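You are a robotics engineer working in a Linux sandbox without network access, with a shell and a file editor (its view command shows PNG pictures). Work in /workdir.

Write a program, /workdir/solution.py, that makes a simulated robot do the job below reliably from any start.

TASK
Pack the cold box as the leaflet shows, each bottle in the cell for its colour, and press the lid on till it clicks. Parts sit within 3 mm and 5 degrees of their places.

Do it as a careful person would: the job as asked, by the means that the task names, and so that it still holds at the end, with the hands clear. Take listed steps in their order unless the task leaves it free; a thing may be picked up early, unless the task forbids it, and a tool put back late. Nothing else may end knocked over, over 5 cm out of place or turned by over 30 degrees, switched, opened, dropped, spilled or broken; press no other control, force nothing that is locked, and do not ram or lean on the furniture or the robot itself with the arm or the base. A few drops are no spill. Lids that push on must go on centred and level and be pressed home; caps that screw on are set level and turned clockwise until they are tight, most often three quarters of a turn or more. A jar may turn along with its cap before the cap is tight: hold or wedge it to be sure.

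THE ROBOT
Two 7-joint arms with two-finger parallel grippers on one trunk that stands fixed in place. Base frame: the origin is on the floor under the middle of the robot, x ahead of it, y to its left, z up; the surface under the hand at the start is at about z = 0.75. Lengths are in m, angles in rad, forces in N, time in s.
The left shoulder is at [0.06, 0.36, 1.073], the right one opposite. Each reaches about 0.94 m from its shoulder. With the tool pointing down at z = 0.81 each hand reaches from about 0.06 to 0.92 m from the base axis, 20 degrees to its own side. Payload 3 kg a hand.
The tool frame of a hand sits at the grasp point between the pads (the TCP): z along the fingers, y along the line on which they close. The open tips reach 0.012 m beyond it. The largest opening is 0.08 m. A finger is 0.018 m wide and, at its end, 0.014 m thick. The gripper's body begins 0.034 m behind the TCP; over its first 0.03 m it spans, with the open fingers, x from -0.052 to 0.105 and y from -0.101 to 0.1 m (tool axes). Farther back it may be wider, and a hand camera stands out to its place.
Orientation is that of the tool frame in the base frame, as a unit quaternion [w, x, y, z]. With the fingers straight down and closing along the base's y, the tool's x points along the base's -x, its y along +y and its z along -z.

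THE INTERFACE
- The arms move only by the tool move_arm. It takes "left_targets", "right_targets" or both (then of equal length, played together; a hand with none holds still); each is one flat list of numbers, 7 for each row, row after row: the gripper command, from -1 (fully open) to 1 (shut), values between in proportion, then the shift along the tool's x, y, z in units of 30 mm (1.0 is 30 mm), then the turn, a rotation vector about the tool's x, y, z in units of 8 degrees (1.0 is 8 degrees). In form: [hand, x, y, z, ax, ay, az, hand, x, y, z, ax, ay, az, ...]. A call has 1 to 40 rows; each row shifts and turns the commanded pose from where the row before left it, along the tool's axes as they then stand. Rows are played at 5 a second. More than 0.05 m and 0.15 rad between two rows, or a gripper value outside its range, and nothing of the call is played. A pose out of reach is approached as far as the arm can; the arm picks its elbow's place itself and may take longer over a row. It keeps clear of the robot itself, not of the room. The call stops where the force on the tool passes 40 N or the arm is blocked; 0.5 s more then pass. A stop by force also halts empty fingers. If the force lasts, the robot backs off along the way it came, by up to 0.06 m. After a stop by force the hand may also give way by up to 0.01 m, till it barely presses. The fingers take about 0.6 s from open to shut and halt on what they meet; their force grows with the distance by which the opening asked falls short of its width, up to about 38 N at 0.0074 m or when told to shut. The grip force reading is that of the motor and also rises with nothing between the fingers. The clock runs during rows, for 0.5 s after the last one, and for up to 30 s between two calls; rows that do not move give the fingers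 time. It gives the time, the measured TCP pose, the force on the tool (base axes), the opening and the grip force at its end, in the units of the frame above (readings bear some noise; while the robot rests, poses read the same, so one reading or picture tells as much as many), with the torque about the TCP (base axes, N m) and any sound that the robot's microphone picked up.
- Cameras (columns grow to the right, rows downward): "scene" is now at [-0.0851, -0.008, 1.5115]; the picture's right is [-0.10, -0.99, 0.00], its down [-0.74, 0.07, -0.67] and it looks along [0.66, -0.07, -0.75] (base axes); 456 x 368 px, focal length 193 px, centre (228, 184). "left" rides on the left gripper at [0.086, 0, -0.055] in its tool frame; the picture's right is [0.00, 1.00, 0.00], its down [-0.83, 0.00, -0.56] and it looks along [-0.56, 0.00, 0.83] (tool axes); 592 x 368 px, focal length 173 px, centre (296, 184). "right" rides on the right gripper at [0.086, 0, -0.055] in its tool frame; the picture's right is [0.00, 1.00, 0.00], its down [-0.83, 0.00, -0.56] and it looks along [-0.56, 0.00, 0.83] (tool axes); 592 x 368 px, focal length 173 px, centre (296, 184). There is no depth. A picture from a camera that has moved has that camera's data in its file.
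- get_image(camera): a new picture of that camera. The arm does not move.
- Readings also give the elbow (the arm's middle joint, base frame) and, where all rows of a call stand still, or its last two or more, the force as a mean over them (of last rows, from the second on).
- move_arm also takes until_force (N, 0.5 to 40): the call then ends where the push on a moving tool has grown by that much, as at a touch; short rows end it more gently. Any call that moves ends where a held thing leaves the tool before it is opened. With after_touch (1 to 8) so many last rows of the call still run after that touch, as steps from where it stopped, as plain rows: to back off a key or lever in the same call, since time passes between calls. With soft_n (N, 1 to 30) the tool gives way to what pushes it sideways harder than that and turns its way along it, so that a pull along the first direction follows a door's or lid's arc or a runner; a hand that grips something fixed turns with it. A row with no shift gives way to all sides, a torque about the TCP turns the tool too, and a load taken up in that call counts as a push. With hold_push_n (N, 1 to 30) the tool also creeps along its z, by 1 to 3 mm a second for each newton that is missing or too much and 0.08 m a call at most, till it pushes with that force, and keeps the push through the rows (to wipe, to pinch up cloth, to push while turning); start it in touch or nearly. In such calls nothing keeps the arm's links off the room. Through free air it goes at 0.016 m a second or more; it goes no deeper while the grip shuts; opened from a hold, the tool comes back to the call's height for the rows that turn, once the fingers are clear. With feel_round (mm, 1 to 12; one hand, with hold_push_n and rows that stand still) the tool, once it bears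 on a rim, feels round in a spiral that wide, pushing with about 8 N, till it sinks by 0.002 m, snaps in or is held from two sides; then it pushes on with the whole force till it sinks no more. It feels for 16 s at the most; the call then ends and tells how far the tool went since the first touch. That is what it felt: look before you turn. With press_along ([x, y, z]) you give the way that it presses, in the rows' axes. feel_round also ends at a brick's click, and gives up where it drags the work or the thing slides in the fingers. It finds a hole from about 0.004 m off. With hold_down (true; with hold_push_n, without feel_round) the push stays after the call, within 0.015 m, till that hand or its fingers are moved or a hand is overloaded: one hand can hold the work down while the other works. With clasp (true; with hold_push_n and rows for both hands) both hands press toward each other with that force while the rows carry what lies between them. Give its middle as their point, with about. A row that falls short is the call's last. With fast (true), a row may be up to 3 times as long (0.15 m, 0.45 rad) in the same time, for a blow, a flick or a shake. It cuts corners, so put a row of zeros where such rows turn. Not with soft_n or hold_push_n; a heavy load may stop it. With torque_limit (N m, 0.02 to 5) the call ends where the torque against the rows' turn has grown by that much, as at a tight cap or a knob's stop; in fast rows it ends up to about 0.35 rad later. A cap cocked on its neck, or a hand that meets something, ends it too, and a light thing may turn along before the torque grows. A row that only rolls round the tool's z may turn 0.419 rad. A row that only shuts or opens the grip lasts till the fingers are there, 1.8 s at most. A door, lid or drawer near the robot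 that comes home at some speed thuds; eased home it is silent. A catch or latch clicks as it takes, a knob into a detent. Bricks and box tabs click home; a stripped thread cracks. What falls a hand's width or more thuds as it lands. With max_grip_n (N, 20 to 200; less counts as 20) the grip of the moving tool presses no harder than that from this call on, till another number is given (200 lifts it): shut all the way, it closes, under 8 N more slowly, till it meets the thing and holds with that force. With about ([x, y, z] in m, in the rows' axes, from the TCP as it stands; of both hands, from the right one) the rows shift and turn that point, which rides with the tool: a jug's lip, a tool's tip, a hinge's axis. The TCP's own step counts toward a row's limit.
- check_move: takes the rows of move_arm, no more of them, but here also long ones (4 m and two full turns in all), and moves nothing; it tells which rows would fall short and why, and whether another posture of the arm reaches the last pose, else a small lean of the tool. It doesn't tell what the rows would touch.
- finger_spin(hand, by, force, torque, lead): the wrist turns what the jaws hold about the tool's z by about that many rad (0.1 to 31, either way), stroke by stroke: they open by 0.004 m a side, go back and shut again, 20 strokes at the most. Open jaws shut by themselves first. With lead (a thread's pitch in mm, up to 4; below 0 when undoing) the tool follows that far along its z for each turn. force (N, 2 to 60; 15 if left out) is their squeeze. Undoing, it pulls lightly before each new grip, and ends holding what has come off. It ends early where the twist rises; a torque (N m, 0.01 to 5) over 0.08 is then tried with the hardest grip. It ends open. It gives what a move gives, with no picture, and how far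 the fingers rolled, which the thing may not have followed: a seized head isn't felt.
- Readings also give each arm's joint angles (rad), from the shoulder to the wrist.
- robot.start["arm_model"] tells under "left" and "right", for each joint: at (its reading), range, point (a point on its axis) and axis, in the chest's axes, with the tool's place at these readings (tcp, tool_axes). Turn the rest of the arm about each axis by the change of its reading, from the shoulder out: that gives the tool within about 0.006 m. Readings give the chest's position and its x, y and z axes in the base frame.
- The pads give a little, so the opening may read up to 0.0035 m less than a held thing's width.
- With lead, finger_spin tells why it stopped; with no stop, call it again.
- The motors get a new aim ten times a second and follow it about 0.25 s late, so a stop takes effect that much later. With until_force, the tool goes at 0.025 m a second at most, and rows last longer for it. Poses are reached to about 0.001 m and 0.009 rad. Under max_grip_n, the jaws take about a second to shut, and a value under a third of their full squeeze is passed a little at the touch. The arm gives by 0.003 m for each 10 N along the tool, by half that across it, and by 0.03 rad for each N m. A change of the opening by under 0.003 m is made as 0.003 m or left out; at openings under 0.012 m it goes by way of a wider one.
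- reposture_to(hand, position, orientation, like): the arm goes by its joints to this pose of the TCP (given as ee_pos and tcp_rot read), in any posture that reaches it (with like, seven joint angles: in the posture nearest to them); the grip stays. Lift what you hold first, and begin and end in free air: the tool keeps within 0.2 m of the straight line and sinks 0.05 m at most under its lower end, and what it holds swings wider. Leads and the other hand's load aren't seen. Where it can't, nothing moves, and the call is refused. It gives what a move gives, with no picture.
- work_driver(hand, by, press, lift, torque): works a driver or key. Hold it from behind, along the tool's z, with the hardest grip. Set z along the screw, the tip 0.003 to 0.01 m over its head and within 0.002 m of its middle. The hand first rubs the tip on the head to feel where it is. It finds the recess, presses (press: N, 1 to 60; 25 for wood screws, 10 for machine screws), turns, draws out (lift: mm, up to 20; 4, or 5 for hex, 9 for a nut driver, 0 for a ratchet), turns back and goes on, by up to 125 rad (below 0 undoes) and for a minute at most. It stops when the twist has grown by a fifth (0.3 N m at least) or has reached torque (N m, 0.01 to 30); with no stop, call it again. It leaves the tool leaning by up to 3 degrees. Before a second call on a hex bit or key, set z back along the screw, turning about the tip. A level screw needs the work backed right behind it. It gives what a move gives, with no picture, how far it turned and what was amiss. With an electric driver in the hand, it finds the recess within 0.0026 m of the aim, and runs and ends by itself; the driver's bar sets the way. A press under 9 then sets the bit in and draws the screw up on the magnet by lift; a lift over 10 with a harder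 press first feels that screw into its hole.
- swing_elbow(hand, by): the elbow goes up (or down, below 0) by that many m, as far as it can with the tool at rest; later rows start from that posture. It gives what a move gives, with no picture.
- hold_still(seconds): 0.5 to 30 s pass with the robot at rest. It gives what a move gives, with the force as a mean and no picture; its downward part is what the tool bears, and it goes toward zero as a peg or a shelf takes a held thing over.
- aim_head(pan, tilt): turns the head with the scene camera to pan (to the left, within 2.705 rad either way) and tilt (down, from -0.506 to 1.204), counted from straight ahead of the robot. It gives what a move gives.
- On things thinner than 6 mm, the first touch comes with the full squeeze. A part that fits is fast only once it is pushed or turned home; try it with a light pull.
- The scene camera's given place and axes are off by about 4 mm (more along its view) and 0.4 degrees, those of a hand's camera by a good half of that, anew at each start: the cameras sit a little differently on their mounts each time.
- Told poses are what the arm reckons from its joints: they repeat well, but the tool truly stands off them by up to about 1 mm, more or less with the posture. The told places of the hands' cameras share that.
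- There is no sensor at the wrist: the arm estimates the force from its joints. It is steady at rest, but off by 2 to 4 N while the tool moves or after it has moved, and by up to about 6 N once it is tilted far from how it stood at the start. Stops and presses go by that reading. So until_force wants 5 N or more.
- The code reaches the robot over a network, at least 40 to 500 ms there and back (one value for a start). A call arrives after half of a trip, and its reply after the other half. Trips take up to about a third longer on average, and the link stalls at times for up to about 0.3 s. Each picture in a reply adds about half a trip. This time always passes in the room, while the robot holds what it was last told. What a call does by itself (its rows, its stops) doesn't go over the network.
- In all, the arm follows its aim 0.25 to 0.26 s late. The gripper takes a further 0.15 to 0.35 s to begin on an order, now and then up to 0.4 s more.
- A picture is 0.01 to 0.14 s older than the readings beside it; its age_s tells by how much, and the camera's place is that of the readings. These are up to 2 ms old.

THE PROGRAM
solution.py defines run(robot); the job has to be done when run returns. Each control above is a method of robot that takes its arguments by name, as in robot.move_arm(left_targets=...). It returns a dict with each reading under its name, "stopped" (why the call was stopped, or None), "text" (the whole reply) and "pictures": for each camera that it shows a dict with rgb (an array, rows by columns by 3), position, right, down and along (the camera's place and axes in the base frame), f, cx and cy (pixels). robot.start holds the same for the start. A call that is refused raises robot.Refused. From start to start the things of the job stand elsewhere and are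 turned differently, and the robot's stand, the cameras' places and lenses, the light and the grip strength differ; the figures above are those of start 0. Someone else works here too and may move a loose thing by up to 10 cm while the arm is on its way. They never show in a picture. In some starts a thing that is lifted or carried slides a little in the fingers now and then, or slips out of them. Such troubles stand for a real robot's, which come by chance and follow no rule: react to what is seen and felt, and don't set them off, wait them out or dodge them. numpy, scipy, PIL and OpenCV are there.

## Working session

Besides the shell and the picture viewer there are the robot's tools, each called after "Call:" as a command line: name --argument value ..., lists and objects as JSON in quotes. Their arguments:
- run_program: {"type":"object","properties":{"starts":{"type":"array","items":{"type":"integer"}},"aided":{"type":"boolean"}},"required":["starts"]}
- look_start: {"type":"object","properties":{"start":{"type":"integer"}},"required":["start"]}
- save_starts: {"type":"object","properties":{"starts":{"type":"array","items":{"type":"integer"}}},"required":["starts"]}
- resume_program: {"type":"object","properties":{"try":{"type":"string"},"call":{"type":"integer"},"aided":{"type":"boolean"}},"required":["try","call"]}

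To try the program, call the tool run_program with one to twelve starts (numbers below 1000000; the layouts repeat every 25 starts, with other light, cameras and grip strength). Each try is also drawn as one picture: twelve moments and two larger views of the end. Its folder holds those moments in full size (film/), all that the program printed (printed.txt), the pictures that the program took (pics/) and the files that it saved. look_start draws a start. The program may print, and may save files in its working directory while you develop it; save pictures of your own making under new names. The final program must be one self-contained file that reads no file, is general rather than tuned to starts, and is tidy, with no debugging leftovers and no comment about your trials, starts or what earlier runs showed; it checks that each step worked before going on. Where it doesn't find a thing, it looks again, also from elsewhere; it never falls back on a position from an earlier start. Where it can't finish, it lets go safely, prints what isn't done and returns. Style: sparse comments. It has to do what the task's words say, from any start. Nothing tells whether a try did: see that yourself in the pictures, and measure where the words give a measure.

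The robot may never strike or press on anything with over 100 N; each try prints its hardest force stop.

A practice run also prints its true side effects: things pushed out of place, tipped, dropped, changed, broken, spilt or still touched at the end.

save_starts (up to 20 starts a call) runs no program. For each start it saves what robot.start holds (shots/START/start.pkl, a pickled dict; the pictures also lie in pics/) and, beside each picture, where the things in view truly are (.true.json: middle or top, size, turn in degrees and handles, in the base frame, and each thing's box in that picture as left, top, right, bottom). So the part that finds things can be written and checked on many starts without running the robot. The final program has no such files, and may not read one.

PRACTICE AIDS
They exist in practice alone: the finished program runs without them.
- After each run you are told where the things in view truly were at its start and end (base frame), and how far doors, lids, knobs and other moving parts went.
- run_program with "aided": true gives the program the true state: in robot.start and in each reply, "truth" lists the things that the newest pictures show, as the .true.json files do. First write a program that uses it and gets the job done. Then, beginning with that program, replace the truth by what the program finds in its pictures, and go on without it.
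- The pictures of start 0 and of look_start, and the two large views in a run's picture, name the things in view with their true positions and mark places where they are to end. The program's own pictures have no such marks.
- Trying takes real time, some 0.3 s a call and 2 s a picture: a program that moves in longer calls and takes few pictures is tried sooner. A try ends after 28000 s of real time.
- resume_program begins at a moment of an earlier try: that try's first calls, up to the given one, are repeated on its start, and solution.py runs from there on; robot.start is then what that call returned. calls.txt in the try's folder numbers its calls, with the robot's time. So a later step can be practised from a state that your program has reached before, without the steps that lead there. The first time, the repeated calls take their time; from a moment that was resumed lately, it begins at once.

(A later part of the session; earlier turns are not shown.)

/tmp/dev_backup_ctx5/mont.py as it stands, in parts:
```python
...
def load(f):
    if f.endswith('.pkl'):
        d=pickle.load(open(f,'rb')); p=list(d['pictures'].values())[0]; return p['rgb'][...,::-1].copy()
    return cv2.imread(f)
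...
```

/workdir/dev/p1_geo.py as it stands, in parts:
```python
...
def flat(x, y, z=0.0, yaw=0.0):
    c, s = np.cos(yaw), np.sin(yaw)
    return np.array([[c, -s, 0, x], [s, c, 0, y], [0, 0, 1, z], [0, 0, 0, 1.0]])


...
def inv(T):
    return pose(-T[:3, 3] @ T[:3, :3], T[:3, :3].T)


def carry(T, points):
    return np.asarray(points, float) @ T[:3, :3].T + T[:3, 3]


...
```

```bash
cd /workdir/dev; python t51.py '066*'; cd /workdir/runs/066_start161; awk '/made-up/{f=1} f' log.txt | cut -c1-220 | grep -v "calib\|steady\|hop\|KEY" | head -90
```

```text
66_start157 -0.3, 1.1| -0.7, 0.4|  0.3, 1.1|  0.4, 1.1|  0.0, 0.3|  0.3, 0.3| [0.739, -0.032, 0.801] -135.0
66_start158  0.4, 0.4| -0.7, 0.4|  0.3,-0.3|  0.4,-0.4|  0.7, 1.1| -1.1, 0.3| [0.74, 0.039, 0.801] -135.0
66_start159 -0.3,-0.3| -0.7, 0.4|  0.3, 1.1| -0.3, 1.8| -0.0, 1.8| -0.4, 1.1| [0.739, 0.038, 0.801] -135.0
66_start160 -4.4, 0.2| -1.0, 1.2|  0.4, 0.2| -0.4,-0.2|  1.0, 0.8| -0.6, 0.8| [0.646, 0.149, 0.801] -90.0
66_start161          |          |          |          |          |          | [0.774, 0.003, 0.801] -135.0
66_start162 -1.0, 0.4| -0.7, 0.4| -0.4, 0.4| -0.3, 0.3| -0.7, 1.1| -1.1, 0.3| [0.74, 0.11, 0.801] -135.0
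bottle 30 mean [-0.36  0.57] sd [0.94 0.55] r pct [1.  1.6 3.6 4.4] tilt max 0.0
ice pack 11 mean [-0.33  0.5 ] sd [0.46 0.72] r pct [0.7 1.5 1.7 1.7] tilt max 0.0
short 12 mean [-0.35  0.  ] sd [0.47 0.65] r pct [0.7 1.5 1.6 1.6] tilt max 0.0
long 6 mean [-0.47  0.24] sd [0.33 0.53] r pct [1. 1. 1. 1.] tilt max 0.0
logger 5 mean [0.07 0.25] sd [0.28 0.39] r pct [0.3 0.8 0.8 0.8] tilt max 0.0
0 [-1.13  0.33] [1.7  0.45]
1 [-0.77  0.53] [0.12 0.33]
2 [0.19 0.47] [0.29 0.54]
3 [-0.05  0.52] [0.36 0.79]
4 [0.2 1. ] [0.6  0.46]
5 [-0.58  0.58] [0.52 0.3 ]
296.7 #116 v32 STOP row 8 made-up: the held thing left the tool
296.7 #116 v32 TROUBLE the left hand did not get through (made-up: the held thing left the tool)
337.1 #135 v39 still ice pack 0.909 474
337.1 #135 v39 still ice pack 0.293 426
337.1 #135 v39 print 151
337.1 #135 v39 fallen ice pack 0.929 350 [287.3 -49.3 9.9] [-0.0 1.0 -0.0]
337.1 #135 v39    pack [234.8 -146.8 43.3] tilt 0 z [0.0 86.0]
337.1 #135 v39    pack [287.1 -49.2 10.3] tilt 90 z [0.0 20.0]
337.1 #135 v39 still logger 0.95 165
337.1 #135 v39 bottle yellow 0.821 0.861 [389.0 -188.5 44.6] 0.183
337.1 #135 v39 bottle pink 0.819 0.902 [299.4 63.8 46.1] 0.229
337.1 #135 v39 bottle pink 0.777 0.86 [249.6 50.6 21.5] 90.6
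337.1 #135 v39 bottle yellow 0.73 0.849 [200.0 41.4 45.9] 0.436
337.1 #135 v39 bottle green 0.7 0.891 [424.0 81.2 37.1] 0.0998
337.1 #135 v39 bottle green 0.676 0.874 [215.9 -33.1 46.3] 0.347
337.1 #135 v39 PLAN ice pack left [-18.0 0.0 82.0] lean 10 skew 0 drop 0.006 cost 1.46 from [235.0 -147.0 -0.0] tilt 0.0177 to [-106.8 0.9 16.3]
355.0 #140 v41 refit ice pack [92.9 93.1] 218 [0.5 0.3 0.6 1.4 -2.6 1.3] 142 142 1
362.1 #143 v41 shut 19.8 24.4 [-17.5 0.2 82.6]
363.9 #144 v41 STOP stopped in row 4 (left hand): the held thing left the tool; the commanded pose is now the measured one
363.9 #144 v41 TROUBLE the ice pack did not come up
389.1 #156 v41 STRAIGHTENED left [-5.9 -5.2 -0.1 25.8 -0.1 10.8 0.1]
415.7 #170 v48 still ice pack 0.923 463
415.7 #170 v48 still ice pack 0.943 374
415.7 #170 v48 still logger 0.948 150
415.7 #170 v48 bottle pink 0.822 0.909 [299.3 64.2 45.8] 0.202
415.7 #170 v48 bottle yellow 0.817 0.688 [389.2 -188.4 43.6] 0.105
415.7 #170 v48 bottle pink 0.773 0.841 [249.6 50.7 21.3] 90.6
415.7 #170 v48 bottle yellow 0.732 0.844 [200.0 41.5 45.8] 0.528
415.7 #170 v48 bottle green 0.698 0.889 [424.0 81.4 37.0] 0.0865
415.7 #170 v48 bottle green 0.687 0.874 [215.8 -33.0 46.0] 0.425
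415.7 #170 v48 PLAN ice pack left [-18.0 0.0 82.0] lean 10 skew 0 drop 0.006 cost 1.47 from [234.6 -146.4 0.6] tilt 0.184 to [-106.8 0.9 16.3]
433.4 #175 v50 refit ice pack [94.0 91.5] 222 [-3.5 -0.5 0.3 -1.4 -0.1 -7.9] 141 143 1
440.7 #178 v50 shut 19.8 23.8 [-17.3 0.6 82.6]
447.1 #181 v51 gauge 0.946 88 [-0.3 -0.6 -0.3 -6.6 -12.2 1.9] 59.8 far 59.9 [-0.6 -0.6 -0.7 -6.5 -19.8 1.8] 19.8
449.1 #183 v52 gauge 0.946 87 [-0.0 -0.6 0.2 -7.0 -2.7 1.2] 58.1 far 58 [0.0 -0.6 0.2 -7.0 -2.0 0.6] 19.8
449.1 #183 v52    true [-0.0 -0.9 73.0] tilt 1 span 2 boxerr [0.7 0.4 0.3 -0.7 -2.2 0.9]
472.6 #189 v52 down [0.8 0.8 5.7] [2.3 0.6 -2.2] False
476.4 #192 v53 check ice pack 0.94 79 [-0.2 0.2 0.9 -11.6 -6.1 3.8] [0.9 0.5 0.9 12.3 18.1 2.6] 1
476.4 #192 v53    true [0.0 0.5 -0.0] tilt 0 span -0 boxerr [0.7 0.4 0.3 -0.7 -2.2 0.9]
476.4 #192 v53 STAGE green bottle left [0.0 0.0 86.5] lean 0 skew 90 drop 0 cost 0.000133 from [216.2 -32.9 0.0] tilt 0.425 to [70.0 -125.0 -0.0]
487.8 #194 v54 refit green bottle [87.6] 112 [0.3 0.8 0.1 -3.6 -0.1 -0.0] 51.9 51.6 1
495.1 #197 v54 shut 29.3 23.6 [0.1 0.8 86.7]
500.2 #200 v55 gauge 0.85 117 [1.0 -0.5 0.1 2.3 -0.4 -0.1] 53.3 far 54 [1.5 -0.5 -0.2 2.3 2.2 -0.2] 29.3
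506.2 #202 v55 set 0.000816 [3.0 0.7 -0.2]
510.0 #204 v55 STAGE pink bottle right [-6.2 0.0 89.7] lean 63 skew 0 drop 0.004 cost 7.48 from [263.0 6.7 21.7] tilt 90.6 to [-140.0 -125.0 0.0]
536.7 #212 v55 STRAIGHTENED left [-5.9 -5.2 -0.1 25.8 -0.0 10.8 0.1]
542.5 #214 v56 refit pink bottle [83.1] 130 [0.2 0.4 0.1 3.3 -0.9 -0.0] 66.3 65.1 1
549.6 #217 v56 shut 29 23.8 [-6.3 -0.8 90.4]
559.6 #220 v57 gauge 0.766 131 [-0.7 0.4 0.2 10.2 8.3 0.1] 54.6 far 55.2 [-0.6 0.5 0.2 10.0 9.6 0.1] 29
564.3 #222 v57 STOP stopped in row 8 (right hand): the arm was blocked (forearm on something outside); the commanded pose is now the measured one
564.3 #222 v57 set 22.2 [-2.3 -0.9 1.0]
565.5 #224 v58 gauge 0.802 130 [-0.9 0.3 0.2 11.6 4.9 0.1] 56 far 56.3 [-1.1 0.3 0.2 11.8 3.0 0.1] 29
570.8 #226 v58 STOP stopped in row 12 (right hand): the arm was blocked (forearm on something outside); the commanded pose is now the measured one
570.8 #226 v58 set 18.9 [-2.8 -1.1 2.6]
572.2 #227 v58 TROUBLE something is in the way of the pink bottle
573.7 #229 v59    true [0.6 -0.8 0.2] tilt 0 span 1 boxerr [0.7 0.4 0.3 -0.7 -2.2 0.9]
582.7 #231 v60 gauge 0.749 129 [-1.1 0.1 0.4 11.0 2.7 0.2] 53.3 far 53.4 [-1.4 0.2 -0.0 10.4 -13.8 0.1] 29
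588.5 #233 v60 set 0.846 [1.8 2.0 0.0]
623.2 #250 v67 still ice pack 0.982 373
623.2 #250 v67 still logger 0.919 114
623.2 #250 v67 bottle yellow 0.815 0.883 [199.3 42.1 45.8] 0.219
623.2 #250 v67 bottle pink 0.788 0.872 [298.8 64.6 45.9] 0.155
623.2 #250 v67 bottle yellow 0.749 0.578 [390.2 -187.5 41.5] 0.234
623.2 #250 v67 bottle pink 0.716 0.92 [249.4 51.0 20.9] 90.5
623.2 #250 v67 bottle green 0.68 0.855 [61.7 -125.9 46.2] 0.294
623.2 #250 v67 bottle green 0.676 0.855 [423.2 82.3 37.2] 0.138
623.2 #250 v67 STAGE pink bottle left [0.0 0.0 86.5] lean 12 skew 90 drop 0 cost 0.165 from [298.9 64.5 -0.1] tilt 0.155 to [-140.0 -125.0 0.0]
636.4 #252 v68 refit pink bottle [84.3] 124 [0.4 0.5 -0.2 -3.0 1.3 -0.0] 61.7 62.6 1
643.5 #255 v68 shut 29.3 23.6 [-0.0 -0.2 86.3]
650.6 #258 v69 gauge 0.81 129 [-0.6 -0.5 1.6 2.3 0.4 -0.0] 56.5 far 57.3 [-1.4 -0.4 1.9 1.7 -4.4 -0.1] 29.3
656.6 #260 v69 set 1.28 [1.3 1.8 -1.0]
660.4 #262 v69 TROUBLE no grip on the ice pack
692.0 #276 v76 still ice pack 0.978 360
692.0 #276 v76 still logger 0.934 117
692.0 #276 v76 bottle yellow 0.812 0.882 [199.4 42.0 45.9] 0.276
692.0 #276 v76 bottle yellow 0.752 0.66 [389.8 -187.6 42.5] 0.297
692.0 #276 v76 bottle pink 0.718 0.891 [-140.4 -125.2 46.3] 0.209
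692.0 #276 v76 bottle pink 0.693 0.921 [249.2 50.7 21.3] 90.3
692.0 #276 v76 bottle green 0.686 0.877 [423.2 82.3 37.3] 0.193
692.0 #276 v76 bottle green 0.684 0.86 [61.8 -126.0 46.4] 0.297
692.0 #276 v76 TROUBLE no grip on the ice pack
733.3 #291 v83 still ice pack 0.953 560
733.3 #291 v83 still logger 0.926 161
733.3 #291 v83 bottle pink 0.798 0.921 [249.5 50.1 20.7] 90.3
733.3 #291 v83 bottle yellow 0.785 0.888 [199.7 41.2 45.9] 0.317
733.3 #291 v83 bottle yellow 0.777 0.86 [388.7 -189.1 44.5] 0.184
733.3 #291 v83 bottle pink 0.742 0.45 [-227.7 -118.2 37.8] 82.5
733.3 #291 v83 bottle green 0.718 0.873 [423.9 81.2 36.9] 0.0168
733.3 #291 v83 bottle green 0.625 0.82 [61.1 -126.2 45.6] 0.299
733.3 #291 v83 TROUBLE no grip on the ice pack
```

View /workdir/runs/066_start161/film.png

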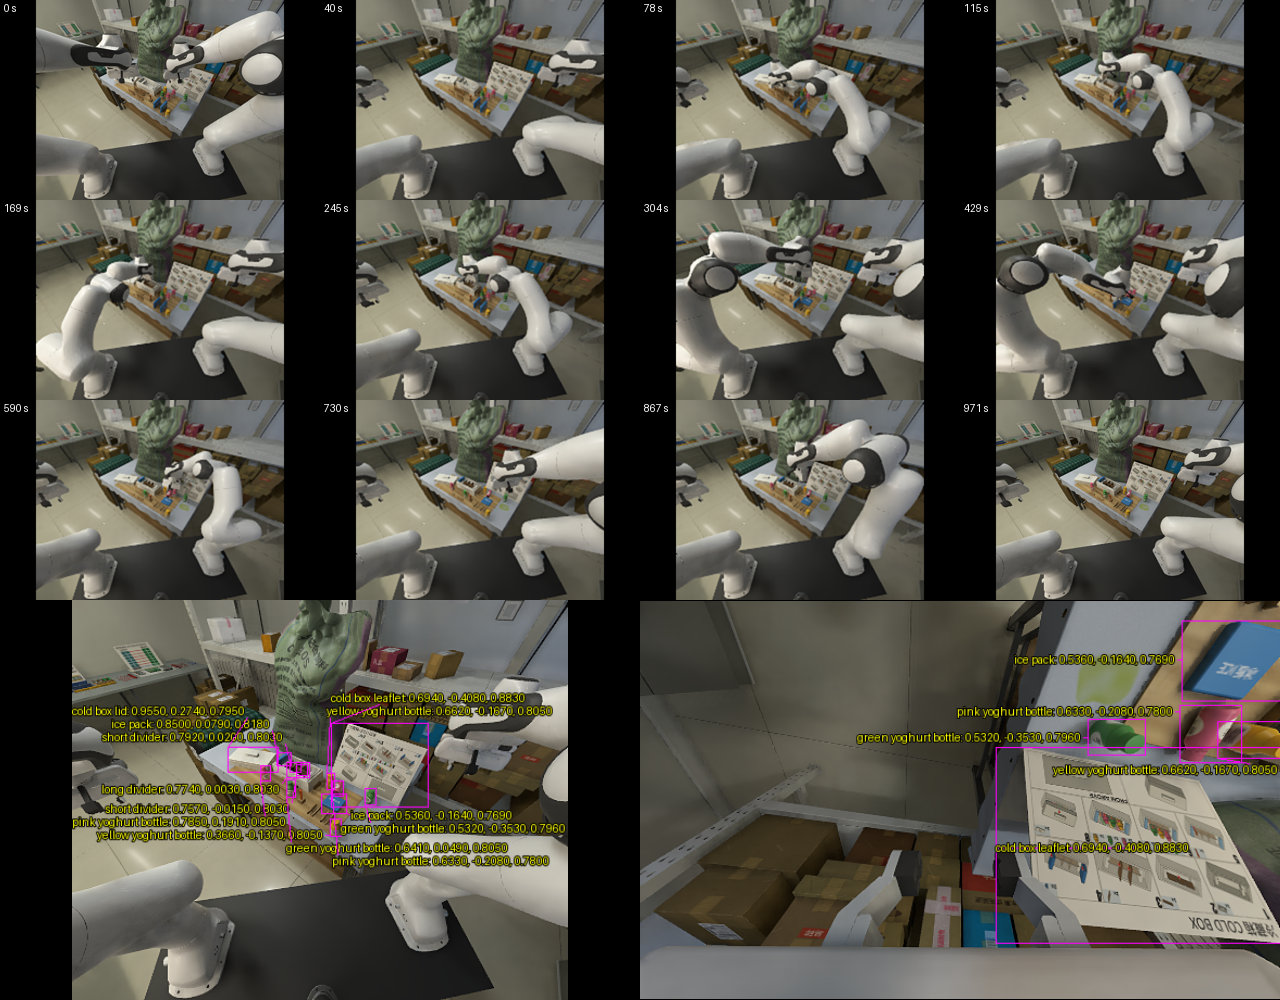

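```bash
cd /workdir/runs/066_start160; awk '/PLAN logger/{f=1} f' log.txt | cut -c1-200 | grep -v "calib\|steady\|hop\|KEY\|gauge\|still\|refit\| shut " | head -120
```

```text
321.0 #144 v40 PLAN logger right [3.0 0.0 85.0] lean 0 skew 135 drop 0 cost 0.426 from [145.0 -137.0 0.0] tilt 0.0217 to [86.9 -27.9 15.7]
347.0 #155 v43    true [0.0 -1.8 49.0] tilt 1 span 0 boxerr [-0.2 0.9 -0.0 -0.5 2.7 0.9]
360.1 #159 v43 down [-0.8 -0.1 2.1] [0.0 -1.4 1.0] True
363.1 #162 v44 check logger 0.752 20 [-0.2 -0.4 -0.9 3.0 12.3 -0.0] [1.0 0.6 2.2 14.9 33.3 10.0] 1
363.1 #162 v44    true [-1.0 -0.8 -0.0] tilt 0 span -0 boxerr [-0.2 -0.1 -0.0 -0.5 2.7 0.9]
363.1 #162 v44 PLAN pink bottle left [0.0 0.0 86.5] lean 12 skew 60 drop 0 cost 0.157 from [275.7 41.1 0.2] tilt 0.476 to [-49.8 25.2 16.1]
378.2 #167 v45 DESC [0.2 0.5 2.5 0.8 -3.4 3.3] [-0.8 -0.5 1.1] None
383.3 #171 v46 SOUND heard thud
385.4 #172 v46 STOP row 2 made-up: the held thing left the tool
385.4 #172 v46 TROUBLE the left hand did not get through (made-up: the held thing left the tool)
426.2 #190 v48 STRAIGHTENED right [-5.9 -5.2 -0.1 25.9 -0.1 10.8 0.1]
440.8 #200 v53 bottle green 0.877 0.882 [480.6 56.8 37.0] 0.455
440.8 #200 v53 bottle pink 0.841 0.894 [359.5 16.2 46.0] 0.424
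440.8 #200 v53 bottle pink 0.836 0.884 [272.7 40.8 45.9] 0.425
440.8 #200 v53 bottle yellow 0.803 0.879 [200.1 41.0 45.8] 0.182
440.8 #200 v53 bottle green 0.766 0.865 [200.2 -36.9 45.9] 0.234
440.8 #200 v53 bottle yellow 0.648 0.917 [469.6 -189.9 11.6] 90.8
440.8 #200 v53 PLAN pink bottle left [0.0 0.0 86.5] lean 0 skew 60 drop 0 cost 0.131 from [273.0 41.0 -0.1] tilt 0.425 to [-49.8 25.2 16.1]
465.7 #211 v56    true [0.1 0.4 72.0] tilt 0 span -0 boxerr [0.4 -0.4 -0.1 -3.0 1.4 4.0]
472.2 #213 v56 down [0.7 -0.1 -0.6] [-1.2 1.5 3.5] False
475.5 #216 v57 check pink bottle 0.828 100 [0.4 0.3 -0.0 1.8 13.2 0.0] [0.8 0.4 1.4 3.4 10.2 10.0] 1
475.5 #216 v57    true [0.3 -0.5 -0.0] tilt 0 span -0 boxerr [0.4 -0.4 -0.1 -3.0 1.4 4.0]
475.5 #217 v58 centre 0.846 [0.8 0.4]
475.5 #217 v58    true [0.3 -0.5 -0.0] tilt 0 span -0 boxerr [0.2 -0.5 -0.0 -3.5 2.6 4.0]
475.5 #217 v58 PLAN yellow bottle left [0.0 0.0 86.5] lean 0 skew 60 drop 0 cost 0.00607 from [200.2 41.1 -0.2] tilt 0.182 to [1.1 24.9 16.0]
491.5 #225 v59 STOP row 8 made-up: the held thing left the tool
491.5 #225 v59 TROUBLE the left hand did not get through (made-up: the held thing left the tool)
514.5 #243 v66 bottle yellow 0.85 0.841 [9.4 21.2 62.3] 0.469
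514.5 #243 v66 bottle green 0.794 0.793 [479.7 56.8 36.3] 0.517
514.5 #243 v66 bottle pink 0.732 0.823 [358.9 15.7 45.7] 0.151
514.5 #243 v66 bottle green 0.715 0.74 [199.4 -37.3 45.6] 0.178
514.5 #243 v66 bottle yellow 0.659 0.763 [469.3 -189.6 11.7] 90.8
514.5 #243 v66 PLAN yellow bottle left [0.0 0.0 86.5] lean 0 skew 60 drop 0 cost 0.00683 from [9.2 21.4 16.3] tilt 0.469 to [1.1 24.9 16.0]
531.8 #253 v69    true [-0.6 0.8 72.0] tilt 0 span -0 boxerr [-0.2 -0.8 -0.2 -3.5 1.3 3.8]
538.4 #255 v69 down [0.4 0.8 -0.4] [-1.3 0.9 0.6] True
541.6 #258 v70 check yellow bottle 0.846 80 [0.3 0.7 0.3 -3.2 -8.6 -0.0] [0.8 0.4 1.5 5.5 12.3 10.0] 1
541.6 #258 v70    true [-0.6 0.8 0.0] tilt 0 span -0 boxerr [-0.2 -0.8 -0.2 -3.5 1.3 3.8]
541.6 #259 v71 centre 0.806 [-0.0 1.0]
541.6 #259 v71    true [-0.6 0.8 0.0] tilt 0 span -0 boxerr [-0.2 -0.7 -0.3 -2.6 2.4 3.6]
541.6 #259 v71 PLAN green bottle right [0.0 0.0 86.5] lean 0 skew 120 drop 0 cost 0.000662 from [199.2 -37.3 -0.4] tilt 0.178 to [51.3 24.9 15.6]
564.8 #270 v74    true [-0.8 -1.1 71.0] tilt 1 span 1 boxerr [0.1 -0.1 -0.1 1.9 0.4 1.4]
568.1 #272 v74 down [0.8 -1.0 56.4] [-0.4 -0.9 1.9] True
568.1 #273 v75    true [0.6 -1.1 55.0] tilt 1 span 1 boxerr [0.1 -0.1 -0.1 1.9 0.4 1.4]
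569.3 #275 v76    true [-0.8 -1.1 65.0] tilt 1 span 1 boxerr [0.2 0.0 -0.3 1.5 0.4 1.9]
580.0 #279 v76 down [0.8 0.7 54.7] [0.0 -1.3 3.1] True
580.0 #280 v77    true [1.3 -0.4 54.0] tilt 1 span 1 boxerr [0.2 1.0 -0.3 1.5 0.4 1.9]
581.2 #282 v78    true [-0.1 -0.4 69.0] tilt 1 span 1 boxerr [-0.1 -0.1 -0.9 2.0 0.4 1.7]
592.0 #286 v78 down [0.8 1.1 54.5] [-0.8 -0.8 3.0] True
592.0 #287 v79    true [0.6 0.3 53.0] tilt 1 span 1 boxerr [-0.1 -0.1 -0.9 2.0 0.4 1.7]
593.4 #289 v80    true [-0.1 -0.4 69.0] tilt 1 span 1 boxerr [-0.1 0.0 -0.7 2.0 0.2 1.9]
604.0 #293 v80 down [1.9 0.5 54.6] [-0.4 0.1 3.3] True
604.0 #294 v81    true [2.0 0.3 53.0] tilt 1 span 1 boxerr [-0.1 0.0 -0.7 2.0 0.2 1.9]
605.3 #296 v82    true [-0.1 -0.4 70.0] tilt 1 span 1 boxerr [-0.2 -0.0 -1.2 1.4 0.0 1.5]
616.2 #300 v82 down [1.2 0.8 55.1] [-0.6 -0.2 2.4] True
616.2 #301 v83    true [0.6 0.3 53.0] tilt 1 span 1 boxerr [-0.2 -0.0 -1.2 1.4 0.0 1.5]
617.6 #303 v84    true [-0.8 0.3 74.0] tilt 1 span -0 boxerr [0.1 0.1 -0.7 2.2 0.4 1.6]
628.3 #307 v84 down [0.9 0.4 55.4] [-0.3 -0.3 2.1] True
628.3 #308 v85    true [0.6 0.3 54.0] tilt 1 span 1 boxerr [0.1 0.1 -0.7 2.2 0.4 1.6]
629.7 #309 v85 TROUBLE the green bottle does not go in
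630.9 #311 v86    true [-0.5 -0.2 -1.4] tilt 1 span 1 boxerr [0.1 0.1 -0.7 2.2 0.4 1.6]
640.3 #316 v87 set 1.1 [-0.7 0.1 0.8]
668.9 #333 v94 bottle green 0.831 0.791 [479.8 56.8 36.2] 0.628
668.9 #333 v94 bottle pink 0.745 0.824 [359.0 15.8 45.6] 0.118
668.9 #333 v94 bottle green 0.721 0.753 [70.4 -124.8 46.0] 0.0668
668.9 #333 v94 bottle yellow 0.641 0.768 [469.6 -189.7 11.4] 90.9
668.9 #333 v94 PLAN green bottle right [0.0 0.0 86.5] lean 0 skew 135 drop 0 cost 0.000625 from [70.4 -124.8 0.0] tilt 0.0668 to [51.6 25.5 15.4]
687.1 #338 v95 DESC [-1.2 -0.6 -1.5 -0.9 -1.9 5.8] [-0.8 -0.9 1.5] None
695.2 #345 v98    true [-0.1 -0.4 72.0] tilt 1 span 1 boxerr [-0.1 0.2 -0.3 2.2 0.0 2.0]
702.4 #347 v98 down [-1.2 -0.6 0.6] [-1.3 -0.6 4.2] False
706.1 #350 v99 check green bottle 0.789 90 [-0.2 -0.9 -0.6 -3.3 11.5 -0.0] [0.8 0.4 1.4 4.3 11.4 10.0] 1
706.1 #350 v99    true [-0.1 -0.4 0.0] tilt 0 span -0 boxerr [-0.1 0.2 -0.3 2.2 0.0 2.0]
706.1 #351 v100 centre 0.774 [-0.9 -1.2]
706.1 #351 v100    true [-0.1 -0.4 -0.0] tilt 0 span -0 boxerr [-0.4 0.2 -0.1 1.5 -1.0 2.9]
706.1 #351 v100 PLAN yellow bottle right [-2.4 0.0 89.7] lean 36 skew 0 drop 0 cost 2.07 from [423.6 -190.3 12.1] tilt 90.9 to [-49.9 -26.2 15.9]
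730.0 #361 v103    true [-0.2 0.4 70.0] tilt 1 span 0 boxerr [0.1 -0.4 -0.1 3.6 -4.5 -0.5]
736.4 #363 v103 down [0.2 0.1 0.9] [-0.4 1.1 5.4] False
740.0 #366 v104 check yellow bottle 0.791 85 [0.8 -0.0 0.9 6.5 -20.8 0.0] [0.7 0.4 0.6 4.5 9.2 9.9] 0.958
740.0 #366 v104    true [0.8 0.4 0.0] tilt 0 span -0 boxerr [0.1 -0.4 -0.1 3.6 -4.5 -0.5]
740.0 #367 v105 centre 0.798 [2.1 -0.0]
740.0 #367 v105    true [0.8 0.4 -0.0] tilt 0 span -0 boxerr [0.0 -0.5 -0.1 4.0 -1.6 1.8]
748.1 #371 v105 shifted [0.4 -0.3 -0.1] [0.3 0.6 2.0] False
751.4 #374 v106 centre 0.794 [0.6 0.2]
751.4 #374 v106    true [-0.2 0.4 -0.0] tilt 0 span -0 boxerr [-0.1 -0.3 -0.1 4.1 -2.4 1.3]
751.4 #374 v106 PLAN green bottle right [0.0 0.0 86.5] lean 0 skew 90 drop 0 cost 0.000188 from [480.2 57.1 -9.8] tilt 0.628 to [0.9 -26.7 15.8]
769.5 #384 v109    true [-0.1 0.1 71.0] tilt 1 span -0 boxerr [-0.5 0.1 0.1 3.0 -0.4 2.6]
772.8 #386 v109 down [-0.5 -0.1 56.4] [-1.0 0.0 1.2] True
772.8 #387 v110    true [-0.1 0.1 56.0] tilt 0 span 1 boxerr [-0.5 0.1 0.1 3.0 -0.4 2.6]
774.0 #389 v111    true [-1.6 0.1 69.0] tilt 0 span 0 boxerr [-0.3 0.3 -0.1 3.1 -0.2 2.8]
787.7 #393 v111 down [-0.8 -1.0 0.8] [-0.9 0.1 3.7] False
790.9 #396 v112 check green bottle 0.773 77 [0.0 -1.2 -0.4 -2.2 -2.6 -0.0] [0.8 0.4 1.4 6.3 15.1 10.0] 1
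790.9 #396 v112    true [-0.1 -1.3 -0.0] tilt 0 span -0 boxerr [-0.3 0.3 -0.1 3.1 -0.2 2.8]
790.9 #397 v113 centre 0.766 [-0.3 -1.4]
790.9 #397 v113    true [-0.1 -1.3 -0.0] tilt 0 span -0 boxerr [-0.4 0.2 -0.2 3.3 -0.8 2.6]
790.9 #397 v113 PLAN pink bottle right [0.0 0.0 86.5] lean 0 skew 105 drop 0 cost 0.000297 from [359.1 15.9 -0.4] tilt 0.118 to [51.3 -26.0 15.9]
807.7 #407 v116    true [0.3 0.6 72.0] tilt 1 span -0 boxerr [-0.4 0.2 -0.3 3.3 0.7 2.9]
814.2 #409 v116 down [1.2 -1.1 0.4] [-1.3 -0.1 4.4] False
817.7 #412 v117 check pink bottle 0.751 74 [0.4 -1.3 1.8 0.6 -1.3 -0.0] [0.8 0.4 1.4 5.8 12.0 10.0] 1
817.7 #412 v117    true [1.7 -0.8 -0.0] tilt 0 span -0 boxerr [-0.4 0.2 -0.3 3.3 0.7 2.9]
817.7 #413 v118 centre 0.777 [1.8 -1.4]
817.7 #413 v118    true [1.7 -0.8 -0.0] tilt 0 span -0 boxerr [-0.5 0.5 -0.3 4.3 1.2 3.2]
825.8 #417 v118 shifted [1.3 -0.8 -0.2] [-1.1 -0.8 3.3] False
828.9 #420 v119 centre 0.778 [1.2 -0.6]
828.9 #420 v119    true [1.0 -0.1 -0.0] tilt 0 span -0 boxerr [-0.5 0.5 0.2 3.6 0.7 2.9]
828.9 #420 v119 PLAN lid left [0.0 0.0 68.0] lean 0 skew 0 drop 0 cost 0.312 from [-307.9 -5.9 -0.1] tilt 0.541 to [0.5 -0.2 74.3]
862.0 #438 v124    true [-1.0 1.0 23.0] tilt 0 span 1 boxerr [-0.8 0.2 -0.3 4.1 -0.7 2.7]
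880.9 #444 v124 down [-0.1 0.2 2.3] [-0.9 0.5 0.5] True
880.9 #445 v125 slope -3.19 [-0.0 0.1 2.3]
880.9 #445 v125    true [0.0 0.0 1.0] tilt 0 span 0 boxerr [0.2 -0.8 -0.3 4.1 -0.7 2.7]
886.0 #446 v125 SOUND heard snap
886.0 #446 v125 press [-2.5 0.6 2.0] snap
893.0 #451 v127 check lid 0.897 478 [0.7 0.9 0.7 0.8 1.4 -0.1] [0.4 0.3 0.3 1.3 1.1 0.9] 1
893.0 #451 v127    true [-0.0 0.0 -0.0] tilt 0 span 0 boxerr [-0.8 -0.8 -0.3 4.1 -0.7 2.7]
893.0 #451 v127 DONE
```

```bash
cd /workdir/dev; cat t64.py; cat mv.py
```

```text
from lab import *
part=int(sys.argv[1]); rng=np.random.default_rng(part)
cases=[('062_start151',42),('061_start135',None),('056_start132',None),('036_start51',None),('036_start52',None),('036_start60',None),('032_start36',None),('031_start33',None)]
def chain(b,p):
    out=[]
    for _ in range(3):
        pl=b.easiest([p],[(b.box.at@STEPS[4][1],0)])
        if pl: return out+['ok %.1f'%pl.cost]
        s=plan_scoop(p,b.free_places(p),b.arms,b.things)
        if not s: return out+['NONE']
        p.at=s.target; out.append('%s %.1f a%d %s'%(s.arm.side[0],s.cost,np.degrees(s.attack),'up' if p.at[2,2]>.5 else 'side'))
    return out
for run,k in cases[part::2]:
    lg=open(glob.glob('/workdir/runs/'+run)[0]+'/log.txt').read(); k=int(re.search(r'v(\d+) fallen ice',lg)[1])+1
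    b,a,v=bench(run,k); p=[t for t in b.things if t.kind=='ice pack' and not t.packed and tilt_of(t.at)>.2][0]; T=p.at
    for F in(np.eye(4),UPENDED):
        p.at=T@F; t=time.time(); print(run,(inv(b.board.at)@p.at)[:3,2].round(1),chain(b,p),'%.0fs'%(time.time()-t),flush=True)
import sys,pickle,cv2,numpy as np,glob
run,s,cols=sys.argv[1],float(sys.argv[2]),int(sys.argv[3])
d=glob.glob('/workdir/runs/'+run)[0]
fs=[d+'/v%03d.pkl'%int(k) for k in sys.argv[4:]] or sorted(glob.glob(d+'/v*.pkl'))
ims=[]
for f in fs:
    i=np.ascontiguousarray(pickle.load(open(f,'rb'))['picture']['rgb'][::-1,::-1,::-1]); i=cv2.resize(i,None,fx=s,fy=s,interpolation=cv2.INTER_CUBIC if s>1 else cv2.INTER_AREA)
    cv2.putText(i,f[-7:-4],(3,14),0,.5,(0,0,255),1); ims.append(i)
while len(ims)%cols: ims.append(ims[0]*0)
cv2.imwrite('/workdir/v/a.png',np.vstack([np.hstack(ims[i:i+cols]) for i in range(0,len(ims),cols)]))
```

```bash
cd /workdir/dev; cat > t71.py <<'E'
from lab import *
d=glob.glob('/workdir/runs/'+sys.argv[1])[0]; B=None
for k in map(int,sys.argv[2:]):
    T=pickle.load(open(d+'/v%03d.pkl'%k,'rb'))['truth']; T=T['things'] if isinstance(T,dict) else T
    b=[t for t in T if t['name']=='cold box']
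    if b: B=flat(*b[0]['centre'][:2],.759,np.radians(b[0]['yaw']))
    print(k,b[0]['centre'] if b else '',b[0]['yaw'] if b else '')
    for t in T:
        p=carry(inv(B),t['centre'])*1e3
        if abs(p[0])<120 and abs(p[1])<55 and 'cold' not in t['name']: print('    ',t['name'][:13],p.round(1),'yaw',t['yaw'],'tilt',t['tilt'],(np.array(t['foot_top_z'])*1e3-759).round())
E
python t71.py 066_start160 58 66 71 77 100 119; python mv.py 066_start160 1.6 2 58 67 71 77
```

```text
58 [0.645, 0.149, 0.801] -90.0
     long divider [ 0. -1. 44.] yaw -90.0 tilt 0 [16. 72.]
     short divider [25.  0. 44.] yaw -180.0 tilt 0 [16. 72.]
     short divider [-25.  -1.  44.] yaw 0.0 tilt 0 [16. 72.]
     ice pack [-107.   -1.   59.] yaw -90.0 tilt 0 [ 16. 102.]
     ice pack [107.   0.  59.] yaw -90.0 tilt 0 [ 16. 102.]
     pink yoghurt  [-50.  26.  62.] yaw -75.0 tilt 0 [ 16. 108.]
     temperature l [ 87. -26.  60.] yaw -45.0 tilt 0 [ 16. 104.]
66 [0.645, 0.149, 0.801] -90.0
     long divider [ 1. -1. 44.] yaw -90.0 tilt 0 [16. 72.]
     short divider [26. -1. 44.] yaw 162.0 tilt 0 [16. 72.]
     short divider [-24.  -1.  44.] yaw 10.0 tilt 0 [16. 72.]
     ice pack [-107.   -1.   59.] yaw -90.0 tilt 0 [ 16. 102.]
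     ice pack [107.   0.  59.] yaw -90.0 tilt 0 [ 16. 102.]
     pink yoghurt  [-54.  26.  62.] yaw -74.0 tilt 0 [ 16. 108.]
     yellow yoghur [ 9. 22. 62.] yaw -64.0 tilt 0 [ 16. 108.]
     temperature l [ 86. -26.  60.] yaw -45.0 tilt 0 [ 16. 104.]
71 [0.645, 0.149, 0.801] -90.0
     long divider [ 1. -1. 44.] yaw -90.0 tilt 0 [16. 72.]
     short divider [26. -1. 44.] yaw 162.0 tilt 0 [16. 72.]
     short divider [-24.  -1.  44.] yaw 10.0 tilt 0 [16. 72.]
     ice pack [-107.   -1.   59.] yaw -90.0 tilt 0 [ 16. 102.]
     ice pack [107.   0.  59.] yaw -90.0 tilt 0 [ 16. 102.]
     pink yoghurt  [-54.  26.  62.] yaw -74.0 tilt 0 [ 16. 108.]
     yellow yoghur [-1. 26. 62.] yaw -79.0 tilt 0 [ 16. 108.]
     temperature l [ 86. -26.  60.] yaw -45.0 tilt 0 [ 16. 104.]
77 [0.644, 0.149, 0.8] -90.0
     long divider [-1.  1. 42.] yaw -90.0 tilt 1 [14. 71.]
     short divider [25.  0. 42.] yaw 163.0 tilt 1 [14. 70.]
     short divider [-25.   0.  42.] yaw 9.0 tilt 0 [14. 70.]
     ice pack [-107.    0.   57.] yaw -90.0 tilt 0 [ 14. 100.]
     ice pack [107.   1.  57.] yaw -90.0 tilt 0 [ 14. 100.]
     pink yoghurt  [-54.  27.  60.] yaw -74.0 tilt 0 [ 14. 106.]
     green yoghurt [ 50.  27. 116.] yaw -74.0 tilt 1 [ 69. 162.]
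     yellow yoghur [-1. 27. 60.] yaw -79.0 tilt 0 [ 14. 106.]
     temperature l [ 86. -26.  58.] yaw -45.0 tilt 0 [ 14. 102.]
100 [0.645, 0.149, 0.801] -90.0
     long divider [-1.  0. 44.] yaw -90.0 tilt 0 [16. 72.]
     short divider [24.  1. 44.] yaw 171.0 tilt 0 [16. 72.]
     short divider [-26.   0.  44.] yaw 9.0 tilt 0 [16. 72.]
     ice pack [-107.   -1.   59.] yaw -90.0 tilt 0 [ 16. 102.]
     ice pack [106.   0.  59.] yaw -90.0 tilt 0 [ 16. 102.]
     pink yoghurt  [-55.  26.  62.] yaw -74.0 tilt 0 [ 16. 108.]
     green yoghurt [51. 26. 62.] yaw -74.0 tilt 0 [ 16. 108.]
     yellow yoghur [-1. 27. 62.] yaw -79.0 tilt 0 [ 16. 108.]
     temperature l [ 86. -26.  60.] yaw -45.0 tilt 0 [ 16. 104.]
119 [0.645, 0.149, 0.801] -90.0
     long divider [ 0.  0. 44.] yaw -90.0 tilt 0 [16. 72.]
     short divider [25.  0. 44.] yaw 177.0 tilt 0 [16. 72.]
     short divider [-25.   0.  44.] yaw 6.0 tilt 0 [16. 72.]
     ice pack [-108.   -1.   59.] yaw -90.0 tilt 0 [ 16. 102.]
     ice pack [106.   0.  59.] yaw -90.0 tilt 0 [ 16. 102.]
     pink yoghurt  [-55.  26.  62.] yaw -74.0 tilt 0 [ 16. 108.]
     yellow yoghur [-51. -26.  62.] yaw -45.0 tilt 0 [ 16. 108.]
     green yoghurt [51. 26. 62.] yaw -74.0 tilt 0 [ 16. 108.]
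     yellow yoghur [-2. 27. 62.] yaw -79.0 tilt 0 [ 16. 108.]
     green yoghurt [  1. -25.  62.] yaw 88.0 tilt 0 [ 16. 108.]
     pink yoghurt  [ 50. -25.  62.] yaw -149.0 tilt 0 [ 16. 108.]
     temperature l [ 86. -26.  60.] yaw -45.0 tilt 0 [ 16. 104.]
```

```bash
cd /workdir/dev; cat > t72.py <<'E'
"""true yaw of dividers over time in aided runs"""
from lab import *
for d in sorted(sum([glob.glob('/workdir/runs/'+g) for g in sys.argv[1:]],[])):
    H={}; B=None
    for f in sorted(glob.glob(d+'/v*.pkl')):
        T=pickle.load(open(f,'rb'))['truth'] or []
        T=T['things'] if isinstance(T,dict) else T
        b=[t for t in T if t['name']=='cold box']
        if b: B=flat(*b[0]['centre'][:2],.759,np.radians(b[0]['yaw'])); y0=b[0]['yaw']
        if B is None: continue
        for t in T:
            p=carry(inv(B),t['centre'])
            if ('divider' in t['name'] or 'ice' in t['name']) and abs(p[0])<.12 and abs(p[1])<.01 and t['foot_top_z'][0]<.779:
                H.setdefault(t['name'][0]+('' if 'long' in t['name'] else '+' if p[0]>0 else '-'),[]).append(((t['yaw']-y0+45)%90-45,t['tilt']))
    if H: print(d[-12:],*['%s %+.0f>%+.0f t%d |'%(k,v[0][0],v[-1][0],v[-1][1]) for k,v in sorted(H.items())])
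E
python t72.py '0[3-6]*' 2>&1 | tail -40; grep -h "left the tool" ../runs/0[3-6]*/log.txt | grep STOP | grep -v made-up | sed 's/.*stopped in row \([0-9]*\).*/\1/' | sort -n | uniq -c | tr '\n' ';'; cat t22.py
```

```text
/033_start28 i+ +0>+0 t0 | i- +0>+0 t0 | l +0>+0 t0 | s+ +0>+0 t0 | s- +0>+0 t0 |
/033_start29 i+ +0>+0 t0 | i- +0>+0 t0 | l +0>+0 t0 | s+ +0>+0 t0 | s- +0>+0 t0 |
/033_start32 i+ +0>+0 t0 | i- +0>+0 t0 | l +0>+0 t0 | s+ +0>+0 t0 | s- +0>+0 t0 |
/033_start33 i+ +0>+0 t0 | i- +0>+0 t0 | l +0>+0 t0 | s+ +0>+0 t0 | s- +0>+0 t0 |
/033_start34 i+ +0>+0 t0 | i- +0>+0 t0 | l +0>+0 t0 | s+ +0>+0 t0 | s- +0>+1 t0 |
/033_start35 i+ +1>+0 t0 | i- +0>+0 t0 | l +0>+0 t0 | s+ +0>+0 t0 | s- +0>+0 t0 |
/033_start36 i+ +0>+0 t0 | i- +0>+0 t0 | l +0>+0 t0 | s+ +0>+0 t0 | s- +0>+0 t0 |
/033_start37 i+ +0>+0 t0 | i- +0>+0 t0 | l +0>+0 t0 | s+ +0>+0 t0 | s- +0>+0 t0 |
/033_start38 i+ +0>+0 t0 | i- +0>+0 t0 | l +0>+0 t0 | s+ +0>+0 t0 | s- +0>+0 t0 |
/033_start39 i+ +0>+0 t0 | i- +0>+0 t0 | l +0>+0 t0 | s+ +0>+0 t0 | s- +0>+1 t0 |
/034_start33 i+ +0>+0 t0 | i- +0>+0 t0 | l +0>+0 t0 | s+ +0>+0 t0 | s- +0>+0 t0 |
/035_start33 i+ +0>+0 t0 | i- +0>+0 t0 | l +0>+0 t0 | s+ +0>+0 t0 | s- +0>+0 t0 |
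/036_start50 i+ +0>+0 t0 | i- +0>+0 t0 | l +0>+0 t0 | s+ +0>+0 t0 | s- +0>+0 t0 |
/036_start51 i+ +0>+0 t180 | i- +0>+0 t0 | l +0>+0 t0 | s+ +0>+2 t0 | s- +0>+0 t1 |
/036_start52 i+ +0>+0 t0 | i- +0>+0 t0 | l +0>+0 t0 | s+ +0>+0 t0 | s- +0>+0 t0 |
/036_start54 i+ +0>+0 t0 | i- +0>+0 t0 | l +0>+0 t0 | s+ +0>+0 t0 | s- +0>+0 t0 |
/036_start55 i+ +0>+0 t0 | i- +0>+0 t0 | l +0>+0 t0 | s+ +0>+0 t0 | s- +1>+0 t0 |
/036_start56 i+ +0>+0 t0 | i- +0>+0 t0 | l +0>+0 t0 | s+ +0>+0 t0 | s- +0>+0 t0 |
/036_start57 i+ +0>+0 t0 | i- +0>+0 t0 | l +0>+0 t0 | s+ +0>+0 t0 | s- +0>+7 t0 |
/036_start60 i+ +0>+0 t0 | i- +0>+0 t0 | l +0>+0 t0 | s+ +0>-1 t0 | s- +0>-2 t0 |
/036_start61 i+ +0>+0 t0 | i- +0>+0 t0 | l +0>+0 t0 | s+ +0>+0 t0 | s- +0>+0 t0 |
/036_start62 i+ +0>+0 t0 | i- +0>+0 t0 | l +0>+0 t0 | s+ +0>+0 t0 | s- +0>+0 t0 |
/038_start85 l +0>+0 t0 |
/039_start83 i+ +0>+0 t0 | i- +0>+0 t0 | l +0>+0 t0 | s+ +0>+0 t0 | s- +0>+0 t0 |
/040_start89 i+ +0>+0 t0 | i- +0>+0 t0 | l +0>+0 t0 | s+ +1>+1 t0 | s- +1>+1 t0 |
/041_start89 i+ +0>+0 t0 | i- +0>+0 t0 | l +0>+0 t0 | s+ +1>+1 t0 | s- +1>+1 t0 |
062_start147 i+ +0>+0 t0 | i- -1>+0 t0 | l +0>+0 t0 | s+ +0>+0 t0 | s- -1>+1 t0 |
062_start148 i+ +0>+0 t0 | i- +0>+0 t0 | l +0>+0 t0 | s+ +0>+0 t0 | s- +0>+1 t0 |
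062_start149 i+ +0>+0 t0 | i- +0>+0 t0 | l +0>+0 t0 | s+ +0>+0 t0 | s- +0>+0 t0 |
062_start150 i+ +0>+0 t0 | i- +0>+0 t0 | l +0>+0 t0 | s+ +0>+1 t0 | s- +0>+0 t0 |
062_start151 i- +0>+0 t0 | l +0>+0 t0 | s+ +0>+0 t0 | s- +0>+0 t0 |
062_start152 i+ +0>+0 t0 | i- +0>+0 t0 | l +0>+0 t0 | s+ +0>+0 t0 | s- +0>+0 t0 |
063_start151 i- +0>+0 t0 | l +0>+0 t0 | s+ +0>+0 t0 | s- +0>+0 t0 |
065_start156 i+ +0>+0 t0 | i- +0>+0 t0 | l +0>+0 t0 | s+ +0>+0 t0 | s- +0>+0 t0 |
066_start157 i+ +0>+0 t0 | i- +0>+0 t0 | l +0>+0 t0 | s+ +1>+1 t0 | s- +0>+0 t0 |
066_start158 i+ +0>+0 t0 | i- +0>+0 t0 | l +0>+0 t0 | s+ +0>+1 t0 | s- +0>-1 t0 |
066_start159 i+ +0>+0 t0 | i- +0>+0 t0 | l +0>+0 t0 | s+ +0>+0 t0 | s- +0>+0 t0 |
066_start160 i+ +0>+0 t0 | i- +0>+0 t0 | l +0>+0 t0 | s+ +0>-3 t0 | s- +0>+6 t0 |
066_start161 i- +0>+0 t0 | l +0>+0 t0 | s+ +0>+0 t0 | s- +0>+0 t0 |
066_start162 i+ +0>+0 t0 | i- +0>+0 t0 | l +0>+0 t0 | s+ +0>+0 t0 | s- +0>+0 t0 |
      4 1;      3 3;     34 4;      5 5;      1 7;      1 8;      1 10;      1 11;      1 12;      1 14;      1 20;      1 22;      1 478.1 #2 v-1 STOP stopped (right hand): the held thing left the tool; the commanded pose is now the measured one;import glob,re,sys
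for d in sorted(glob.glob('/workdir/runs/'+sys.argv[1])):
    try: L=open(d+'/log.txt').read().split('\n')
    except: continue
    for i,l in enumerate(L):
        if ' STOP ' in l and 'left the tool' in l:
            pl=[x for x in L[:i] if ' PLAN ' in x or ' STAGE ' in x]; sh=[x for x in L[:i] if ' shut ' in x]
            if not pl or not sh: continue
            m=re.search(r'(PLAN|STAGE) (.*?) (left|right).*from (\[.*?\])',pl[-1])
            if not m: continue
            nx=[x for x in L[i:] if (' PLAN ' in x or ' STAGE ' in x) and m[2] in x or 'SCOOP' in x]
            n=re.search(r'from (\[.*?\]) tilt (\S+)',nx[0]) if nx else None
            print(d[-11:],m[2],'dt %.1f'%(float(l.split()[0])-float(sh[-1].split()[0])),re.search(r'row \d+',l)[0],m[4],'->',n.groups() if n else None)
```

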